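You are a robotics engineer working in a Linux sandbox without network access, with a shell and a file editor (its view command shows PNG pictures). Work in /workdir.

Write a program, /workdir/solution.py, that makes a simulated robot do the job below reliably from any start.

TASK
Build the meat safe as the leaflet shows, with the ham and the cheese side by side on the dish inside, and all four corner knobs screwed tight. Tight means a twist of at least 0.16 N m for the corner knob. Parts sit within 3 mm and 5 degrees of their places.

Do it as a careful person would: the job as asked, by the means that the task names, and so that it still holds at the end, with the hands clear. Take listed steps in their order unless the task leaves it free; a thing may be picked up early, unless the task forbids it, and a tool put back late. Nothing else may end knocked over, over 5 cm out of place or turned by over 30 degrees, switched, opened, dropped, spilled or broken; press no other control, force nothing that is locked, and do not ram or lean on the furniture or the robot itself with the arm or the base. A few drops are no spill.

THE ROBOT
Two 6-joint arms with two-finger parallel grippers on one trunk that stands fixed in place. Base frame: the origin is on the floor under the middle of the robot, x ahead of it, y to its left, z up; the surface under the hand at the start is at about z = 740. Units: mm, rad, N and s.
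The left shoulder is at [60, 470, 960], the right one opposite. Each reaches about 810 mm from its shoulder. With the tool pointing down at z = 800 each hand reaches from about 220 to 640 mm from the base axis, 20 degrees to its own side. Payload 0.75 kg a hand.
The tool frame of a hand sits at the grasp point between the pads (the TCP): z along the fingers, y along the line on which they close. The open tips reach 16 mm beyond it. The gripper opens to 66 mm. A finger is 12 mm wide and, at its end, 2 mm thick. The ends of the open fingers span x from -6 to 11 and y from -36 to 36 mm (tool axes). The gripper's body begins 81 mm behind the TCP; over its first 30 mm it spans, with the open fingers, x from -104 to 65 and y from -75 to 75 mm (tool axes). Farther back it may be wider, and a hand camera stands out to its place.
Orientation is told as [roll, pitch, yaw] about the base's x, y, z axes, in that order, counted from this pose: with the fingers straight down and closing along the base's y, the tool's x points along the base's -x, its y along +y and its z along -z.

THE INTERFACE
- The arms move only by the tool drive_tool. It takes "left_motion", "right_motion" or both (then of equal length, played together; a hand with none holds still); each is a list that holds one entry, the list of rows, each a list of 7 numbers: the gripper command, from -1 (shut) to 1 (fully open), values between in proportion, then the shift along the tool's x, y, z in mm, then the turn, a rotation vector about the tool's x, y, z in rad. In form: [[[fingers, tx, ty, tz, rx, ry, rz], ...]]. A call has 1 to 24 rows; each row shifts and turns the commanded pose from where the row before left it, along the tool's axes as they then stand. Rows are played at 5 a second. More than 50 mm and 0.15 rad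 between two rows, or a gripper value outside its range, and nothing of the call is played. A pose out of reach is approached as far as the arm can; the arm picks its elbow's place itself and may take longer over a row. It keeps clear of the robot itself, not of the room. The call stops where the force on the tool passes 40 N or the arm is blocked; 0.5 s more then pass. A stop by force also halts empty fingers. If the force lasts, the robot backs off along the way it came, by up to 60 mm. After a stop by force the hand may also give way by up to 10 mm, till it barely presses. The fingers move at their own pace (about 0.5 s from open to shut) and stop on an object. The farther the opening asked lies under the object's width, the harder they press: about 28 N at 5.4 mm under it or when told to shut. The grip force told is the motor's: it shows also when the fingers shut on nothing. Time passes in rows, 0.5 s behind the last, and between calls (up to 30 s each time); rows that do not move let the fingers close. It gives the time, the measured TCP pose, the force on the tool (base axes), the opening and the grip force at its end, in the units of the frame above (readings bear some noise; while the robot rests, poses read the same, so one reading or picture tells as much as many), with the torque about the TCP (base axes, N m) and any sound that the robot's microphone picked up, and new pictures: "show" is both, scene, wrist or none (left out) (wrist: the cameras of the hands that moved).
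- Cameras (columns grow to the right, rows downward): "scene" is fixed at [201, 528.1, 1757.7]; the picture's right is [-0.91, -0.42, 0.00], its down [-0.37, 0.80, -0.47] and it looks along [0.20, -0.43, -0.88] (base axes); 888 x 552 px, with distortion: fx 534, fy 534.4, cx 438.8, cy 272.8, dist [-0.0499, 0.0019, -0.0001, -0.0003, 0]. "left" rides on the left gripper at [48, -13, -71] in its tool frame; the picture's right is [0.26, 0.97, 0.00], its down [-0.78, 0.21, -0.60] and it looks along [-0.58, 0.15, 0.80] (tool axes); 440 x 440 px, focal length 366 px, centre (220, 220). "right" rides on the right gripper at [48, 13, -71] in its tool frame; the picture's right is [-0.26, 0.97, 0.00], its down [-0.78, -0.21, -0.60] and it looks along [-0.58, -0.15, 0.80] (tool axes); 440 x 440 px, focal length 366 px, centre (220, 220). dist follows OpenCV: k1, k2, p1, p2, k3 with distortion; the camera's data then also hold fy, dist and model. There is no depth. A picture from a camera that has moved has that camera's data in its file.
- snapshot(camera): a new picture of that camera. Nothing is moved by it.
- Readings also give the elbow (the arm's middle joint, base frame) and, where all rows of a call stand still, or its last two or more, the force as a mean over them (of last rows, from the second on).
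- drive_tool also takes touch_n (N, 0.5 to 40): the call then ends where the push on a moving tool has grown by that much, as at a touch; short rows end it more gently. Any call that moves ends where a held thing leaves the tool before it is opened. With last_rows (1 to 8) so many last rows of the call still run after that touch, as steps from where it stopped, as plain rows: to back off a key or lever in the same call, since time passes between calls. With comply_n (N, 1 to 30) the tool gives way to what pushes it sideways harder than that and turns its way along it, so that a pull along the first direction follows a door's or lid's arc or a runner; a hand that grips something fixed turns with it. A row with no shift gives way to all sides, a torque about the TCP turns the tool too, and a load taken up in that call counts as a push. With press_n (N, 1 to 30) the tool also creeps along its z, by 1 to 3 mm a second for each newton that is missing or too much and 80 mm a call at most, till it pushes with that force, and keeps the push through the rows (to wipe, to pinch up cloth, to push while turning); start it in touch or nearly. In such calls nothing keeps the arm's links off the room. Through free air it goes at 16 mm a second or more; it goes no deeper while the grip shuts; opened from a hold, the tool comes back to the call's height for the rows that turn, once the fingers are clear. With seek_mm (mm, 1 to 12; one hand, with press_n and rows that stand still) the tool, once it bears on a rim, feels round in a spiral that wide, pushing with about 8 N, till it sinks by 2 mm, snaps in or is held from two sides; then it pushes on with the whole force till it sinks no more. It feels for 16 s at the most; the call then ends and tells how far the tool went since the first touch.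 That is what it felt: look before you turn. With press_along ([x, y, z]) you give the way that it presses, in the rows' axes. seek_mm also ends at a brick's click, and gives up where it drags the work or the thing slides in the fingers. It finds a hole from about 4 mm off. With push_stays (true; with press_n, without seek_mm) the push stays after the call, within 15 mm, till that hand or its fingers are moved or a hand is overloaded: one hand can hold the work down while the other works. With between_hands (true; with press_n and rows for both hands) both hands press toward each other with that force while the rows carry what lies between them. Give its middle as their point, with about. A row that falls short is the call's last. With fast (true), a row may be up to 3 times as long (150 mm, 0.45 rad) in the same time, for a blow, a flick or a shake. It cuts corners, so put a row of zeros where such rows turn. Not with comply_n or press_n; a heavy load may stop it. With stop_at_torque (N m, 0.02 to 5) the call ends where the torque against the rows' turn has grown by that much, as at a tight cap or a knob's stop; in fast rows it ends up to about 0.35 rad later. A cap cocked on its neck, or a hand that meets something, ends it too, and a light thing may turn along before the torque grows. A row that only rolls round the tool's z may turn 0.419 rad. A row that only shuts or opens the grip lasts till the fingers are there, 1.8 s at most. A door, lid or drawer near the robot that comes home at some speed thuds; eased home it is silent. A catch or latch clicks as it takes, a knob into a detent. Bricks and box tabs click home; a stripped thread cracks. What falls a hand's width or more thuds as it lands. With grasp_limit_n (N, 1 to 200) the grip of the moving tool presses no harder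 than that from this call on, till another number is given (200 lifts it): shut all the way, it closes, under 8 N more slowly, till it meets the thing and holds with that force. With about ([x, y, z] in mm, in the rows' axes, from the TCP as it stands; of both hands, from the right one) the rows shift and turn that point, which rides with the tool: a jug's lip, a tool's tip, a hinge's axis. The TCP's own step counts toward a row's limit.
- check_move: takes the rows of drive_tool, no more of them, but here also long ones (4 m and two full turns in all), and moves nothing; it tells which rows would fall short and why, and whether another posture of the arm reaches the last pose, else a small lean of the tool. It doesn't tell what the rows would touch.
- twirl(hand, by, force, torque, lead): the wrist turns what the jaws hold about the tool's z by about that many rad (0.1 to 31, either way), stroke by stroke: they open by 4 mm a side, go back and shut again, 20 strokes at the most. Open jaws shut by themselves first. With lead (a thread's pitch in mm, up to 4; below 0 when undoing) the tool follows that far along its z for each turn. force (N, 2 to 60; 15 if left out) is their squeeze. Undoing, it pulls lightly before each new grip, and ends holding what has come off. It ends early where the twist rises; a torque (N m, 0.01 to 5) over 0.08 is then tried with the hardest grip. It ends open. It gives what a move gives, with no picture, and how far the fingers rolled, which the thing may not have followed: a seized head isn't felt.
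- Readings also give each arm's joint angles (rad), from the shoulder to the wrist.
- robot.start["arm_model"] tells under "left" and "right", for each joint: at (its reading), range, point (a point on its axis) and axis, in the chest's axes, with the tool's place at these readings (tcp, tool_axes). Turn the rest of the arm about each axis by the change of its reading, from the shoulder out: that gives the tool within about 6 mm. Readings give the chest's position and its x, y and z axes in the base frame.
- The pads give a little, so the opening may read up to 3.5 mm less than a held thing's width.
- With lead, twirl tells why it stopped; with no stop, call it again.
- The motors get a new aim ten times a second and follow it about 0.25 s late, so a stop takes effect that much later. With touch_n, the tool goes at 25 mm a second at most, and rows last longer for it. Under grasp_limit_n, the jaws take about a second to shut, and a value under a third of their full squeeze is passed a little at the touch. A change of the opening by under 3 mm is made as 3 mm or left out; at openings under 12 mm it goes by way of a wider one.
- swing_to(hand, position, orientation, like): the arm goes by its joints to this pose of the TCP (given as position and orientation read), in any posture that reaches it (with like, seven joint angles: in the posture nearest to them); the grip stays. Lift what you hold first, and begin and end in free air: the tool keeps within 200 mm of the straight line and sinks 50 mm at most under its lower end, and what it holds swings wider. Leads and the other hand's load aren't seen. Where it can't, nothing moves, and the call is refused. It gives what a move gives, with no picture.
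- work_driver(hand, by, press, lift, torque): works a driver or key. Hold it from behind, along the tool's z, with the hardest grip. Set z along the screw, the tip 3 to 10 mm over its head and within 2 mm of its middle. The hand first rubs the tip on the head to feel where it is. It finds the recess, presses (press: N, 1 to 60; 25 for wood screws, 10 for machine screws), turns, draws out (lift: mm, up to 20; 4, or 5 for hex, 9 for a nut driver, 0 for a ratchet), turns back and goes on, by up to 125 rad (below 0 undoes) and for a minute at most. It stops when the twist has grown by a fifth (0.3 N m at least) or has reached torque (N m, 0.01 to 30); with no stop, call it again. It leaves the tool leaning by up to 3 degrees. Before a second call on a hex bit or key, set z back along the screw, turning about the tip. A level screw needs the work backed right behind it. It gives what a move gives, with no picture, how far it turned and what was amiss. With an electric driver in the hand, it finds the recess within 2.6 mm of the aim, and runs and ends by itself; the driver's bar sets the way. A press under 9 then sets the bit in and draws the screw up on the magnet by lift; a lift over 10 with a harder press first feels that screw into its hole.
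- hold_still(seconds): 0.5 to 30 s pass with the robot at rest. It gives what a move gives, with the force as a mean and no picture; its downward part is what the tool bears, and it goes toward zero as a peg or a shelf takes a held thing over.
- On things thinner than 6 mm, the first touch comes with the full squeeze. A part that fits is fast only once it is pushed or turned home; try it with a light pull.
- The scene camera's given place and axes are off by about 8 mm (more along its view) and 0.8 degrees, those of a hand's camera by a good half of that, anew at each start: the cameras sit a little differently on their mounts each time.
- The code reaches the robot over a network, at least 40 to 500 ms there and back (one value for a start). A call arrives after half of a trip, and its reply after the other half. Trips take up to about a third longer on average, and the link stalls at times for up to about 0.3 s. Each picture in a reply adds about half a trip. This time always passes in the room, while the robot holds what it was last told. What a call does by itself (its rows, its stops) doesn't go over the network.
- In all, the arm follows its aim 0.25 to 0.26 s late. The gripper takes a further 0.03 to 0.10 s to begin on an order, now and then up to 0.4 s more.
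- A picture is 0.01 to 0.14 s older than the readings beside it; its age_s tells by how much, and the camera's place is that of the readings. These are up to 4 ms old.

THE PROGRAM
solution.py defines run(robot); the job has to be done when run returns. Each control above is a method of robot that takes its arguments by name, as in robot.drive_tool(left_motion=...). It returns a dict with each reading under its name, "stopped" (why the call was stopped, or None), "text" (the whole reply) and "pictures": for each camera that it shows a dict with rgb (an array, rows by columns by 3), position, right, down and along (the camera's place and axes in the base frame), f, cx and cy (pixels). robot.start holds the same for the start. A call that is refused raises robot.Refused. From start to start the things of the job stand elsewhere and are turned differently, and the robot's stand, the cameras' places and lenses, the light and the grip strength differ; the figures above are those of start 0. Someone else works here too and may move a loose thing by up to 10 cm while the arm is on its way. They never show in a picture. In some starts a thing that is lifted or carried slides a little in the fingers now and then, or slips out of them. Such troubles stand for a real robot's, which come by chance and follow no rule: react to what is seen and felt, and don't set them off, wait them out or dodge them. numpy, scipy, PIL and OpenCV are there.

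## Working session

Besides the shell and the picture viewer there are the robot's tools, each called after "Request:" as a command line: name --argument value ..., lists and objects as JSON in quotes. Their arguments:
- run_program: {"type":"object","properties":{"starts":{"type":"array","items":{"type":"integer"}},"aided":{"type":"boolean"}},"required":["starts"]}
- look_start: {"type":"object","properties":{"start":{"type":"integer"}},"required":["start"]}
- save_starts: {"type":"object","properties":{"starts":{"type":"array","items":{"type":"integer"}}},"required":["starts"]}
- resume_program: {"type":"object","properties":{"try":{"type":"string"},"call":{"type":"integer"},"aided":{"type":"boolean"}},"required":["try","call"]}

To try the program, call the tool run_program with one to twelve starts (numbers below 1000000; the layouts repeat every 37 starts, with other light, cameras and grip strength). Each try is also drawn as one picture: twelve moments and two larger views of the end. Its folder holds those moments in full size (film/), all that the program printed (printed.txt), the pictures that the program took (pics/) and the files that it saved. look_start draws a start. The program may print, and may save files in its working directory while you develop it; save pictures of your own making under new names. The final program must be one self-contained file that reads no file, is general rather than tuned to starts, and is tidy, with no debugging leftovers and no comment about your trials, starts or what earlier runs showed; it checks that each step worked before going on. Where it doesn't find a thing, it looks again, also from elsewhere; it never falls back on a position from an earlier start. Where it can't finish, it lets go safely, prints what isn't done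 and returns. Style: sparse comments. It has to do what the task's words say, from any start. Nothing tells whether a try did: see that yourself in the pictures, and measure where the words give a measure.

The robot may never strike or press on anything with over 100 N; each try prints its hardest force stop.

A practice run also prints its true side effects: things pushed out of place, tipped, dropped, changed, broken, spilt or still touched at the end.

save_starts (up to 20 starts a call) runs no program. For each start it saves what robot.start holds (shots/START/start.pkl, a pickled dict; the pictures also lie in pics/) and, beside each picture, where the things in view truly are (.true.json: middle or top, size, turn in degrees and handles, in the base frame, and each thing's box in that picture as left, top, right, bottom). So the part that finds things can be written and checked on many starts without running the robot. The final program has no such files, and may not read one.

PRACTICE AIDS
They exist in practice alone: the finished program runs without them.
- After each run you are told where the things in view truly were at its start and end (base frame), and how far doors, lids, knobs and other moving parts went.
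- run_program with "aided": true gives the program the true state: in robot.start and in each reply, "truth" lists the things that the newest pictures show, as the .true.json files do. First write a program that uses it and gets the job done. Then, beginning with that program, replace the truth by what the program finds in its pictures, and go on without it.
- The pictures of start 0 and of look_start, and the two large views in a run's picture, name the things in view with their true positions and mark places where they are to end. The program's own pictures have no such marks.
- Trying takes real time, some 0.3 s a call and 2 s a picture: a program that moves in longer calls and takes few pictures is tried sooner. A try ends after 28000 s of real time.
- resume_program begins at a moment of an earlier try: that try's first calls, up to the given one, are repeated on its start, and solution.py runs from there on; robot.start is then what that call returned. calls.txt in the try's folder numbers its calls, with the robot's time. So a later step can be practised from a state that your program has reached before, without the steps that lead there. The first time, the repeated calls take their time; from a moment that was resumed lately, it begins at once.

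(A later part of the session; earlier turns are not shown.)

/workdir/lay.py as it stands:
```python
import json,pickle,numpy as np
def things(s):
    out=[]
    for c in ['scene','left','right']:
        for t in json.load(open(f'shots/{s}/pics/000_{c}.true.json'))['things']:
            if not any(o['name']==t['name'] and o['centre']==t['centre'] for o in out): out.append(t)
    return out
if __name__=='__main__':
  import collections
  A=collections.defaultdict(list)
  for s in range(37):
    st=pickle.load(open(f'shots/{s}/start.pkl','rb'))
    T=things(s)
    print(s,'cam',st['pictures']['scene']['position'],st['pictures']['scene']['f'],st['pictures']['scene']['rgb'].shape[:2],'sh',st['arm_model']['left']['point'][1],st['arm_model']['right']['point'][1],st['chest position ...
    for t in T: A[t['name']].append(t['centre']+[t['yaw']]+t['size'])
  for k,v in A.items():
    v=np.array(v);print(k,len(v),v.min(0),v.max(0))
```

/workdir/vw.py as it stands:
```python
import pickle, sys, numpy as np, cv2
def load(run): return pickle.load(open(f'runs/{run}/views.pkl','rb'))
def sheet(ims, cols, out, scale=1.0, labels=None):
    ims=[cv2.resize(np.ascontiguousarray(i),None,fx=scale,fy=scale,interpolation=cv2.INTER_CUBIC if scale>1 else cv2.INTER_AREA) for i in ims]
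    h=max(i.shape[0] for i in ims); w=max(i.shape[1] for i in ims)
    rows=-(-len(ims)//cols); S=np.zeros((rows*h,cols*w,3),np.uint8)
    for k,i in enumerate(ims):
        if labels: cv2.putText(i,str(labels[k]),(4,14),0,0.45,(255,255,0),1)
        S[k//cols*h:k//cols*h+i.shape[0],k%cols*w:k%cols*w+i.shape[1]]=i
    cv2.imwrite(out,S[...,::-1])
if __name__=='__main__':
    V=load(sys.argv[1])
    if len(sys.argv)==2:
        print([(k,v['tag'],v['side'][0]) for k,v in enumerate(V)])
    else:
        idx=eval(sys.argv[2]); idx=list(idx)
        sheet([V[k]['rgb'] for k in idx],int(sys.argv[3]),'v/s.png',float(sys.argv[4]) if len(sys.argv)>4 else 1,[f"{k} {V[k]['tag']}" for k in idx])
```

```bash
cd /workdir && cat src/85_job.py src/dev.py exp6.py exp13.py e6.py
```

```text
# ---------------------------------------------------------------- the job

Sweep = collections.namedtuple("Sweep", "gain arm tilt first ahead last")


def on_knob(foot, heading, tilt):
    """The tool's pose with its pads on a knob."""
    return hand(foot + (KNOB_GRIP + tilt) * UP, heading, tilt) @ pose((0, 0, -7))


class Job(Hands):
    """The leaflet's steps. Places are given in the base's axes: x to the robot's left, y toward the robot."""

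    def __init__(self, robot):
        super().__init__(robot)
        self.corners, self.sides, self.capped = {}, {}, {}

    def set_dish(self):
        self.install([self.dish], [Seat(self.base, flat(0, 0, -RECESS, a), RECESS) for a in QUARTERS[::2]])

    def set_ham(self):
        spots = lambda x, *turns: [Seat(self.base, flat(x, 0, 0, a + turn)) for a in QUARTERS[::2] for turn in turns]
        self.install([self.ham], spots(35, 0), lambda: spots(-35, 0) + spots(-15, 0, 0.5, -0.5, 1, -1, np.pi / 2))

    def set_cheese(self):
        self.install([self.cheese], [Seat(self.base, flat(-35.5, 0, 0, a)) for a in ALL_ROUND])

    def set_post(self, corner):
        def stopovers():
            holes = [(self.base, flat(x, y, 0)) for x, y in CORNERS] + [(self.post_rack, flat(x, 0, RACK_TOP)) for x in POST_ROW]
            return [Seat(support, T @ flat(0, 0, 0, a), TENON) for support, T in holes for a in QUARTERS
                    if min(norm((support.T @ T - post.T)[:2, 3]) for post in self.posts) > 20]

        loose = [post for post in self.posts if post not in self.corners.values()]
        seat = Seat(self.base, flat(*CORNERS[corner], 0, np.pi + QUARTERS[corner]), TENON)
        self.corners[corner] = self.install(loose, [seat], stopovers)

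    def set_panel(self, side):
        middle, guides = (CORNERS[side] + CORNERS[side - 1]) / 2, [self.corners[side], self.corners[(side - 1) % 4]]
        loose = [panel for panel in self.panels[side % 2::2] if panel not in self.sides.values()]
        seats = [Seat(self.base, flat(*middle, 0, QUARTERS[side] + a), POST_HEIGHT, guides) for a in QUARTERS[1::2]]
        self.sides[side] = self.install(loose, seats, handover=True)

    def set_frame(self):
        self.install([self.frame], [Seat(self.base, flat(0, 0, POST_HEIGHT + BOARD, a), STUD, self.posts) for a in QUARTERS[::2]])

    def sweep(self, knob):
        """The arm, tilt and span of headings with which the knob is turned in the fewest strokes."""
        foot, obstacles, options = knob.T[:3, 3], self.scenery(knob), []
        for arm, tilt in itertools.product(self.arms, np.arange(7) * 0.15):
            def workable(heading):
                low, high = (arm.joints(raised(on_knob(foot, heading, tilt), z), 0.1) for z in (-THREAD, 3))
                return low is not None and high is not None and gap(arm.body(low)[:6], obstacles, 5) >= 5

            ahead = np.arctan2(*(foot - arm.shoulder)[1::-1])
            ends = [list(itertools.takewhile(workable, ahead + side * np.arange(0, 2.85, 0.1))) for side in (1, -1)]
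            if all(ends) and arm.joints(behind(on_knob(foot, ahead, tilt), 30), 0.03) is not None:
                gain = (ends[0][-1] - ends[1][-1]) * (1 - 0.6 * tilt) - norm(foot - arm.shoulder) / 1000
                options.append(Sweep(gain, arm, tilt, ends[0][-1], ahead, ends[1][-1]))
        if not options:
            raise Failed("a corner knob is out of reach")
        return max(options, key=lambda sweep: sweep.gain)

    def orbit(self, sweep, foot, heading, free=True):
        """Swings the tool round the upright axis through foot."""
        arm = sweep.arm
        start = sweep.ahead + wrap(yaw_of(arm.tool() @ flat(0, 0, 0, np.pi / 2)) - np.pi / 2 - sweep.ahead)
        if sweep.tilt:
            headings = np.linspace(start, heading, int(abs(heading - start) / 0.135) + 2)[1:]
            arm.follow([self.reach(arm, on_knob(foot, h, sweep.tilt)) for h in headings], free=free)
        else:
            arm.roll(start - heading)

    def stroke(self, sweep, knob, twists, turn):
        """Grips the knob and turns it by what turn() says, as far as the sweep goes; notes the twists felt."""
        arm, heading = sweep.arm, sweep.first
        grasp = lambda: on_knob(knob.T[:3, 3], heading, sweep.tilt)
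        self.orbit(sweep, knob.T[:3, 3], heading)
        fit([self.look(arm)], [resting([knob], 1.5, 0, height=0.05)], self.world, FINE)
        for _ in range(3):
            if norm((arm.tool() - grasp())[:3, 3]) > 1.7:
                self.creep(arm, grasp())
        arm.jaws(0, rest=4)
        if abs(arm.width - knob.shape.width + 1) > 3:
            raise Again("a corner knob was not between the fingers")
        miss = (arm.tool() - grasp())[:3, 3]
        foot = knob.T[:3, 3] + (miss[2] - PITCH) * UP
        if not sweep.tilt:
            arm.follow([self.reach(arm, raised(arm.tool(), -PITCH))], free=False)
        n = len(twists)
        while turn() and heading - turn() > sweep.last - 0.01 and norm((arm.tool() - grasp())[:2, 3] - miss[:2]) < 3.5:
            heading -= turn()
            self.orbit(sweep, foot, heading, free=False)
            twists.append(arm.twist)
        note('   stroke', np.round(twists[n:], 2), 'miss', miss, 'drift', (arm.tool() - grasp())[:3, 3] - miss, 'grip', LAST['reply'][arm.side + '_gripper_force'])
        knob.T = raised(knob.T, -min(PITCH * (sweep.first - heading) / 2 / np.pi, self.knob_gap(knob)))
        arm.jaws(knob.shape.opening)

    def screw_down(self, sweep, knob):
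        """Spins the knob nearly down, then feels it home; gives the twist that it bears."""
        def gently():
            firm = np.array(twists) > 0.15
            return 0 if firm.sum() > 5 or np.sum(np.array(twists) > 0.28) > 1 else 0.1 if firm[-2:].any() else 0.3

        spin, twists = 2 * np.pi * (self.knob_gap(knob) / PITCH - 0.6), []
        count = int(np.ceil(spin / (sweep.first - sweep.last)))
        for k in range(count):
            self.stroke(sweep, knob, twists, lambda: spin / count * (len(twists) <= k))
            if max(twists, default=0) > 0.2:
                break
        for _ in range(10):
            if gently():
                self.stroke(sweep, knob, twists, gently)
        return np.mean(sorted(twists)[-2:]) - np.median([0.06] + [twist for twist in twists if twist < 0.13])

    def knob_gap(self, knob):
        return apply(inv(self.frame.T), knob.T[:3, 3])[2]

    def tighten(self, knob, seat):
        knob.T = raised(knob.T, THREAD - self.knob_gap(knob))
        for _ in range(5):
            sweep = self.sweep(knob)
            arm, twist, start = sweep.arm, 0.0, on_knob(knob.T[:3, 3], sweep.ahead, sweep.tilt)
            note('SWEEP', arm.side, round(sweep.tilt, 2), round(sweep.first - sweep.last, 1), 'call', CALLS[0])
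            try:
                self.park(self.other(arm))
                arm.opening = knob.shape.opening
                self.go(arm, behind(start, 30))
                fit([self.look(arm)], [resting([knob], 2, 0, height=0.05)], self.world, WIDE)
                arm.move(behind(on_knob(knob.T[:3, 3], sweep.ahead, sweep.tilt), 3), step=6)
                twist = self.screw_down(sweep, knob)
                self.orbit(sweep, knob.T[:3, 3], sweep.ahead)
                arm.move(behind(arm.tool(), 30), step=6)
            except Again as trouble:
                note('TROUBLE', trouble)
                arm.jaws(knob.shape.opening, rest=4)
                self.withdraw(arm)
            views = [self.look(arm)] + self.observe([self.other(arm)], surface([knob]), 230, 0.5)
            if self.study(views, knob, (1, 1, 2, 0.003, 0.003, 0), knob.T, [(0, 0, z, 0, 0, 0) for z in (0, 3, -3, 6)], seat) < 0.4:
                return False
            note('   twist', round(twist, 3), 'gap', round(self.knob_gap(knob), 2))
            if twist > TIGHT + 0.02 and self.knob_gap(knob) < 1.8:
                return True
        raise Failed("a corner knob does not get tight")

    def set_knob(self, corner):
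        def stopovers():
            ledge = [flat(x, y, POST_HEIGHT + BOARD) for x, y in ((-96, 0), (-35, 71), (35, 71), (-35, -71))]
            return [Seat(self.base, T @ flat(0, 0, 0, a)) for T in ledge for a in QUARTERS]

        loose = [knob for knob in self.knobs if knob not in self.capped.values()]
        place = flat(*CORNERS[corner], POST_HEIGHT + BOARD + THREAD)
        seats = [Seat(self.base, place @ flat(0, 0, 0, a), STUD - BOARD - THREAD, [self.corners[corner]]) for a in ALL_ROUND]
        knob = self.install(loose, seats, stopovers)
        if not self.tighten(knob, seats[0]):
            raise Failed("a corner knob is not on its stud")
        self.capped[corner] = knob

    def set_lid(self):
        self.install([self.lid], [Seat(self.base, flat(0, 0, POST_HEIGHT + BOARD, a), 6.0, self.posts) for a in QUARTERS[::2]])


# ---------------------------------------------------------------- dev
import pickle, time, os, io, sys, traceback
np.set_printoptions(suppress=True, precision=2, linewidth=170)
LOG = open('log.txt', 'w')
def note(*a, **k): print(*a, **k, file=LOG, flush=True)
def deg(T): return untwist(T) * (1, 1, 1, 57.3, 57.3, 57.3)
VIEWS = []
CALLS = [0]
LAST = {}
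_call = Rig.call
def call(self, control, **a):
    r = _call(self, control, **a)
    CALLS[0] += 1
    LAST['reply'] = r
    if r.get('stopped'): note('   STOP', CALLS[0], control, r['stopped'])
    return r
Rig.call = call
_look = Rig.look
def look(self, arm):
    v = _look(self, arm)
    names = [f.name for f in traceback.extract_stack()[:-1] if f.name not in ('observe', 'run', '<module>', 'wrapped')]
    VIEWS.append(dict(rgb=v.rgb, T=v.T, side=arm.side, q=arm.q.copy(), tag='/'.join(names[-2:]), call=CALLS[0], truth=LAST['reply'].get('truth'),
                      hands=[(a.tool(), a.width) for a in self.arms], mount=arm.mount, errors=arm.errors.copy(), blockers=v.blockers,
                      things=[(t.name, t.shape.solid[0, 0, 4], t.T.copy()) for t in self.world]))
    v.index = len(VIEWS) - 1
    return v
Rig.look = look
SERVO = []
_follow = Arm.follow
def follow(self, way, rest=0, free=True):
    rec = dict(side=self.side, q0=self.q.copy(), cmd0=self.cmd.copy(), way=np.array(way), rest=rest, free=free, held=self.held and self.held.name, synced=self.synced, bias=self.bias.copy(), band=self.band.copy(),
               who=traceback.extract_stack()[-2].name, call=CALLS[0])
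    _follow(self, way, rest, free)
    SERVO.append(dict(rec, q=self.q.copy(), cmd=self.cmd.copy(), force=self.force.copy()))
Arm.follow = follow
def dump():
    pickle.dump(SERVO, open('servo.pkl', 'wb'))
    pickle.dump(VIEWS, open('views.pkl', 'wb'))
def show(T): return f"{T[:3,3].round(1)} yaw {np.degrees(yaw_of(T)):.1f} lean {np.degrees(lean_of(T)):.1f}"
class _P(pickle.Pickler):
    def persistent_id(self, o):
        if isinstance(o, type) and globals().get(o.__name__) is o: return o.__name__
        if o is LAST.get('robot'): return 'ROBOT'
class _U(pickle.Unpickler):
    def persistent_load(self, k): return LAST.get('robot') if k == 'ROBOT' else globals()[k]
def save(job, name):
    _P(open(f'ck_{name}.pkl', 'wb')).dump((job, CALLS[0])); note(f'CHECKPOINT {name} call {CALLS[0]} cpu {time.process_time():.0f}')
def restore(path):
    LAST['robot0'] = type('R', (), dict(start=pickle.load(open('/workdir/shots/0/start.pkl', 'rb'))))
    job, CALLS[0] = _U(open(path, 'rb')).load()
    for k, v in Job(LAST['robot0']).__dict__.items(): job.__dict__.setdefault(k, v)
    for name in ('dish', 'ham', 'cheese', 'frame', 'lid'): getattr(job, name).shape = globals()[name + '_shape']()
    for k in job.knobs: k.shape = knob_shape()
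    for t in job.world:
        t.shape.__dict__.setdefault('wobble', 1.0); t.shape.foot = (t.shape.solid[:, 2, 4] - t.shape.solid[:, 2, 3]).max()
    return job

def steps(robot, todo, ck=None):
    LAST['robot'] = robot
    job = restore(ck) if ck else Job(robot)
    try:
        for step in todo:
            getattr(job, step[0])(*step[1:])
            save(job, '_'.join(map(str, step)))
        for arm in job.arms: job.park(arm)
        print('DONE calls', CALLS[0])
    except Failed as e: print('FAILED', step, e); note('FAILED', e); traceback.print_exc(file=LOG); LOG.flush()
    finally:
        dump()
ALL = [('survey',), ('set_dish',), ('set_ham',), ('set_cheese',), ('set_post', 2), ('set_post', 3), ('set_post', 1), ('set_post', 0),
       ('set_panel', 3), ('set_panel', 2), ('set_panel', 0), ('set_panel', 1), ('set_frame',), ('set_knob', 3), ('set_knob', 2), ('set_knob', 0), ('set_knob', 1), ('set_lid',)]

def run(robot):
    steps(robot, ALL)

def truth_of(name):
    t = LAST['reply'].get('truth') or []
    return next(((x['centre'], x['yaw'], x['tilt']) for x in t if name in x['name']), None)

def hauls(self, thing):
    arm = min(self.arms, key=lambda a: norm(a.shoulder - thing.T[:3, 3]))
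    ahead = np.arctan2(*(thing.T[:3, 3] - arm.shoulder)[1::-1])
    turn = -np.clip(wrap(yaw_of(thing.T) + np.pi / 2 - ahead, np.pi), -0.5, 0.5)
    back, obstacles = -rot_z(ahead)[:, 0], self.scenery(thing)
    for far, tilt in itertools.product((30, 18, 5), np.arange(0.6, 0.96, 0.05)):
        touch = inv(thing.T) @ hand(thing.T[:3, 3] + 38 * UP + 11 * back, ahead - turn / 2, tilt) @ pose((-6, 0, -16))
        way = [shifted(thing.T, t * far * back) @ flat(0, 0, 0, t * turn) for t in np.linspace(0, 1, 12)]
        postures = [arm.joints(raised(T @ touch, z), 0.02) for T in way for z in (-5, 15)]
        if all(q is not None and gap(arm.body(q, 40), obstacles) > 4 for q in postures) and min(gap(moved(T, thing.shape.solid), solid(t for t in self.world if t is not thing)) for T in way) > 4:
            note('haul', far, tilt, turn)
            return arm, touch, [inv(thing.T) @ T for T in way]

def run(robot):
    LAST['robot'] = robot
    self = job = restore('/workdir/runs/030_start17/ck_set_dish.pkl')
    try:
        job.call('hold_still', seconds=0.5)
        for a in job.arms: a.lose_sync()
        thing = job.ham
        for depth in (9, 14):
            arm, touch, way = hauls(job, thing)
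            arm.opening = 36
            job.go(arm, raised(thing.T @ touch, 25))
            job.refind(thing, [job.look(arm)])
            note('before', truth_of('ham'), show(thing.T))
            start = thing.T
            for z in np.r_[16, 12, 8, 4, 0, -depth / 3, -depth / 1.5, -depth]:
                arm.follow([arm.joints(raised(start @ touch, z), -0.2)], free=z > 4)
                note('  down', z, (arm.tool() - start @ touch)[:3, 3], arm.force)
            for M in way[1:]:
                arm.follow([arm.joints(raised(start @ M @ touch, -depth), -0.2)], free=False)
                note('  drag', (arm.tool() - start @ M @ touch)[:3, 3], arm.force)
            arm.move(raised(arm.tool(), 25), step=5, free=False)
            thing.T = start @ way[-1]
            v = job.look(arm)
            note('after', truth_of('ham'), 'meant', show(thing.T))
            job.locate(thing)
            p = choose(job, [thing], [Seat(job.base, flat(x, 0, 0, a)) for x in (35, -35, -15) for a in ALL_ROUND[::2]])
            note('plan', p.arm and (p.arm.side, p.cost))
            save(job, f'h{depth}')
    except Failed as e: print('FAILED', e); traceback.print_exc()
    finally: dump()
from off import *
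from t3 import setup, desc
import time
def swivel(self, thing):
    arm = min(self.arms, key=lambda a: norm(a.shoulder - thing.T[:3, 3]))
    ahead = np.arctan2(*(thing.T[:3, 3] - arm.shoulder)[1::-1])
    askew = wrap(yaw_of(thing.T) + np.pi / 2 - ahead, np.pi)
    side = np.sign(askew)
    lengthwise = flat(*thing.T[:3, 3], ahead + askew)
    turned = lambda a: lengthwise @ flat(9, -16 * side, 0, -a * side) @ flat(-9, 16 * side, 0)
    angles = np.arange(-0.25, min(abs(askew), 0.95), 0.06)
    obstacles = self.scenery(thing)
    P = []
    for a in angles:
        tips = (hand(apply(turned(a), (-41, 12 * side, 22)), ahead, tilt) @ pose((0, 0, -16)) for tilt in np.arange(0, 1, 0.02))
        P.append(next((q for q in (arm.joints(T, 0.1) for T in tips) if q is not None), None))
    #print([None if q is None else round(gap(arm.body(q,0),obstacles)) for q in P], P[0], P[-1])
    if all(q is not None and gap(arm.body(q, 0), obstacles) > 4 for q in P):
        print('swivel', arm.side, round(askew*57), 'start gap', gap(arm.body(P[0],0), solid([thing])))
        return turned(angles[-1]) @ inv(lengthwise) @ thing.T
    print('no swivel', round(askew*57))
for name in ('ck', 17, 31):
  for cheese_first in (0, 1):
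    j = restore('runs/030_start17/ck_set_dish.pkl') if name == 'ck' else setup(name)
    j.ham.shape = ham_shape()
    j.dish.T = j.base.T @ flat(0, 0, -3); j.dish.on = j.base
    if cheese_first: j.cheese.T = j.base.T @ flat(-35.5, 0, 0); j.cheese.on = j.base
    T = swivel(j, j.ham)
    if T is None: continue
    j.ham.T = T
    obstacles = j.scenery(j.ham); shape = j.ham.shape
    cost, arm, grasp = min(((g.cost + strain(arm, shape, j.ham.T @ g.entry, 0, shape.opening, obstacles), arm, g) for g in shape.pinches for arm in j.arms), key=lambda o: o[0])
    back = arm.shoulder - j.ham.T[:3, 3]; back[2] = 0; back /= norm(back)
    fars = list(itertools.takewhile(lambda far: (q := arm.joints(shifted(j.ham.T @ grasp.pose, far * back))) is not None and min(gap(arm.body(q), obstacles), gap(moved(shifted(j.ham.T, far * back), shape.solid), solid(t for t in j.world if t is not j.ham)) - 10) > 2, range(10, 80, 10)))
    print('  tow', round(cost, 1), grasp.pose[:3, 3], round(np.arccos(-grasp.pose[2, 2]), 2), deg(inv(grasp.pose) @ grasp.entry), fars)
    if cost < np.inf and fars: T = j.ham.T = shifted(j.ham.T, fars[-1] * back)
    spots = lambda x, *turns: [Seat(j.base, flat(x, 0, 0, a + turn)) for a in QUARTERS[::2] for turn in turns]
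    stops = spots(31, 0.3, -0.3) if cheese_first else spots(-35, 0) + spots(-15, 0, 0.5, -0.5, 1, -1, np.pi / 2)
    t0 = time.time(); p = choose(j, [j.ham], spots(35, 0), stops)
    print(name, cheese_first, show(T), round(min(norm((T[:3,3]-a.shoulder)[:2]) for a in j.arms)), desc(p), p.arm and (p.grasp.pose[:3,3], p.seat.place[:2,3], round(yaw_of(p.seat.place),2)), round(time.time()-t0))
    if not p.arm:
        p = choose(j, [j.ham], j.clearings(j.ham)); print('   to clearing', desc(p), p.arm and (p.grasp.pose[:3,3], show(p.seat.place)))
```

```bash
cd /workdir && cat off.py t3.py sub.py && ls runs | tail -30
```

```text
# offline helpers: loads src and wraps saved views
import glob, pickle, sys, numpy as np, cv2
from vw import sheet, load
for f in sorted(glob.glob('src/[1-8]*.py')): exec(compile(open(f).read(), f, 'exec'))
np.set_printoptions(suppress=True, precision=2, linewidth=170)
def view(d):
    v = View.__new__(View)
    v.rgb, v.q, v.T, v.d = d['rgb'], d['q'], d['T'].copy(), d
    v.f, v.centre, v.size = 365.5, np.array([219.5, 219.5]), np.array([440, 440])
    v.image = cv2.GaussianBlur(v.rgb.astype(np.float32), (0, 0), 0.7)
    v.blockers = d.get('blockers', boxes()); v.carried = {}
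    T, w = d['hands'][0 if d['side'] == 'left' else 1]
    v.free = np.ones(v.rgb.shape[:2], np.uint8)
    for side in (-1, 1):
        cv2.fillConvexPoly(v.free, cv2.convexHull(v.project(apply(T, (FINGER_OUTLINE + (0, w / 2, 0)) * (1, side, 1)))[0].astype(np.int32)), 0)
    return v
def views(run): return [view(d) for d in load(run)]
def draw(v, things, world=None, scale=2, crop=None, mask=False, T=None):
    im = cv2.resize(v.rgb, None, fx=scale, fy=scale, interpolation=cv2.INTER_CUBIC)
    if mask:
        for c in cv2.findContours(cv2.resize(1 - v.free, None, fx=scale, fy=scale), cv2.RETR_LIST, cv2.CHAIN_APPROX_SIMPLE)[0]: cv2.polylines(im, [c], True, (255, 0, 255), 1)
    for t in things:
        if t.T is None: continue
        p, uv, n, w = outline(v, t, t.T, v.T if T is None else T, np.concatenate([opaque(things if world is None else world), v.blockers]))
        for u, ok in zip(uv, v.shows(uv)):
            if ok: cv2.circle(im, tuple(np.round(((u + 0.5) * scale - 0.5) * 16).astype(int)), 14, (0, 255, 255), -1, cv2.LINE_AA, 4)
    if crop is not None:
        x, y, w, h = crop; im = im[int(y * scale):int((y + h) * scale), int(x * scale):int((x + w) * scale)]
    return np.ascontiguousarray(im)
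def around(v, p, half):
    u = v.project(np.array(p, float))[0]
    x, y = np.clip(u - half, 0, 440 - 2 * half).astype(int)
    return (x, y, 2 * half, 2 * half)
def show(T): return f"{T[:3,3].round(1)} yaw {np.degrees(yaw_of(T)):.1f} lean {np.degrees(lean_of(T)):.1f}"
def tri(obs):
    A = np.zeros((3, 3)); b = np.zeros(3)
    for v, uv in obs:
        d = v.T[:3, :3] @ np.r_[(np.array(uv) - v.centre) / v.f, 1]; d /= norm(d)
        P = np.eye(3) - np.outer(d, d); A += P; b += P @ v.T[:3, 3]
    return np.linalg.solve(A, b)
def tr(v, name): return [t for t in v.d['truth'] if name in t['name']]
class FakeRobot:
    def __init__(self, s): self.start = pickle.load(open(f'shots/{s}/start.pkl', 'rb'))
def rigfor(s): return Rig(FakeRobot(s))
def attach(rig, V):
    for v in V:
        v.arm = rig.left if v.d['side'] == 'left' else rig.right
        v.T = v.arm.tool(v.q) @ v.arm.mount
exec(open('src/dev.py').read().split('class _P')[1].join(['class _P','']).split('def save')[0])
LAST={}; CALLS=[0]
def restore(path):
    return _U(open(path,'rb')).load()[0]
note=print
def deg(T): return untwist(T) * (1, 1, 1, 57.3, 57.3, 57.3)
from off import *
from lay import things
import time
def setup(s):
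    j=Job(FakeRobot(s)); T=things(s); g=lambda n:[t for t in T if n in t['name']]
    P=lambda t,z:flat(t['centre'][0],t['centre'][1],z,rad(t['yaw']))
    j.base.T=P(g('safe base')[0],768.6)
    if j.base.T[1,0]<0: j.base.T=j.base.T@flat(0,0,0,np.pi)
    j.world=[j.base]
    for th,n,z in ((j.dish,'dish',740),(j.ham,'ham',740),(j.cheese,'cheese',740),(j.frame,'frame',752),(j.lid,'lid',746)):
        th.T=P(g(n)[0],z); j.world.append(th)
    posts=sorted(g('corner post'),key=lambda t:t['centre'][0])
    for th,t in zip(j.posts,posts): th.T=P(t,762); j.world.append(th)
    pn=sorted(g('panel'),key=lambda t:t['centre'][1])
    for th,t in zip(j.panels,pn): th.T=P(t,748); j.world.append(th)
    d=j.posts[-1].T[:3,3]-j.posts[0].T[:3,3]
    j.post_rack.shape=rack_shape(115,25,RACK_TOP); j.post_rack.T=flat(*np.mean([p.T[:2,3] for p in j.posts],0),740,np.arctan2(d[1],d[0]))
    j.panel_rack.T=flat(*np.mean([p.T[:2,3] for p in j.panels],0),740,yaw_of(j.panels[0].T)); j.world+=[j.post_rack,j.panel_rack]
    x,y=j.base.T[:2,3]
    j.keep_out = moved(pose((x+305,y, TABLE), rot_y(-np.pi / 4)), boxes(((0, -215, -200), (400, 215, 0))))
    for arm in j.arms:
        side = np.sign(arm.shoulder[1]); arm.q=arm.joints(hand((290, 430 * side, 1090), -0.2 * side))
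    return j
def desc(p):
    if not p.arm: return '--NONE--'
    tl=lambda G:np.degrees(np.arccos(-G[2,2]))*(1 if G[2,0]<=0 else -1)
    return f"{p.arm.side[0]}{tl(p.grasp.pose):+03.0f}"+('L' if not np.allclose(p.grasp.pose,p.grasp.entry) else '')+(f">{tl(p.second.pose):+03.0f}" if p.meeting is not None else '')+f" {p.cost:3.1f}"
def fake_install(j,out):
    def install(things,seats,stopovers=lambda:(),handover=False):
        txt=''
        for _ in range(3):
            p=choose(j,things,seats,stopovers(),handover); txt+=desc(p); th=p.thing or things[0]
            if not p.arm: txt+=f"{th.name}{[round(norm(th.T[:2,3]-a.shoulder[:2])) for a in j.arms]}y{np.degrees(yaw_of(th.T)):.0f}"
            seat=p.seat or seats[0]; th.T=seat.goal(); th.on=seat.support; things=[th]
            if seat in seats: break
            txt+='+'
        out.append(txt); return th
    j.install=install
if __name__=='__main__':
  for s in eval(sys.argv[1]):
    j=setup(s); t0=time.time(); out=[]; fake_install(j,out)
    j.set_dish(); j.set_ham(); j.set_cheese()
    if len(sys.argv)>2:
        for k in (2,3,1,0): j.set_post(k)
        for k in (3,2,0,1): j.set_panel(k)
        j.set_frame()
    print(f'{s:2d}',j.base.T[:2,3],'|'.join(out),f'{time.time()-t0:.0f}s',flush=True)
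def sub(f,*pairs):
    s=open(f).read()
    for a,b in pairs:
        assert a in s,(f,a)
        s=s.replace(a,b)
    open(f,'w').write(s)
def between(f,a,b,new):
    s=open(f).read(); i=s.index(a); j=s.index(b,i) if b else len(s)
    open(f,'w').write(s[:i]+new+s[j:])
015_start9
016_start25
016_start30
017_start25
017_start30
018_start25
018_start9
019_start25
019_start3
019_start30
020_start25
021_start25
022_start25
023_start25
024_start25
025_start25
026_start25
027_start25
028_start25
029_start25
030_start15
030_start17
030_start22
030_start9
031_start17
031_start22
031_start9
032_start17
033_start17
034_start17
```

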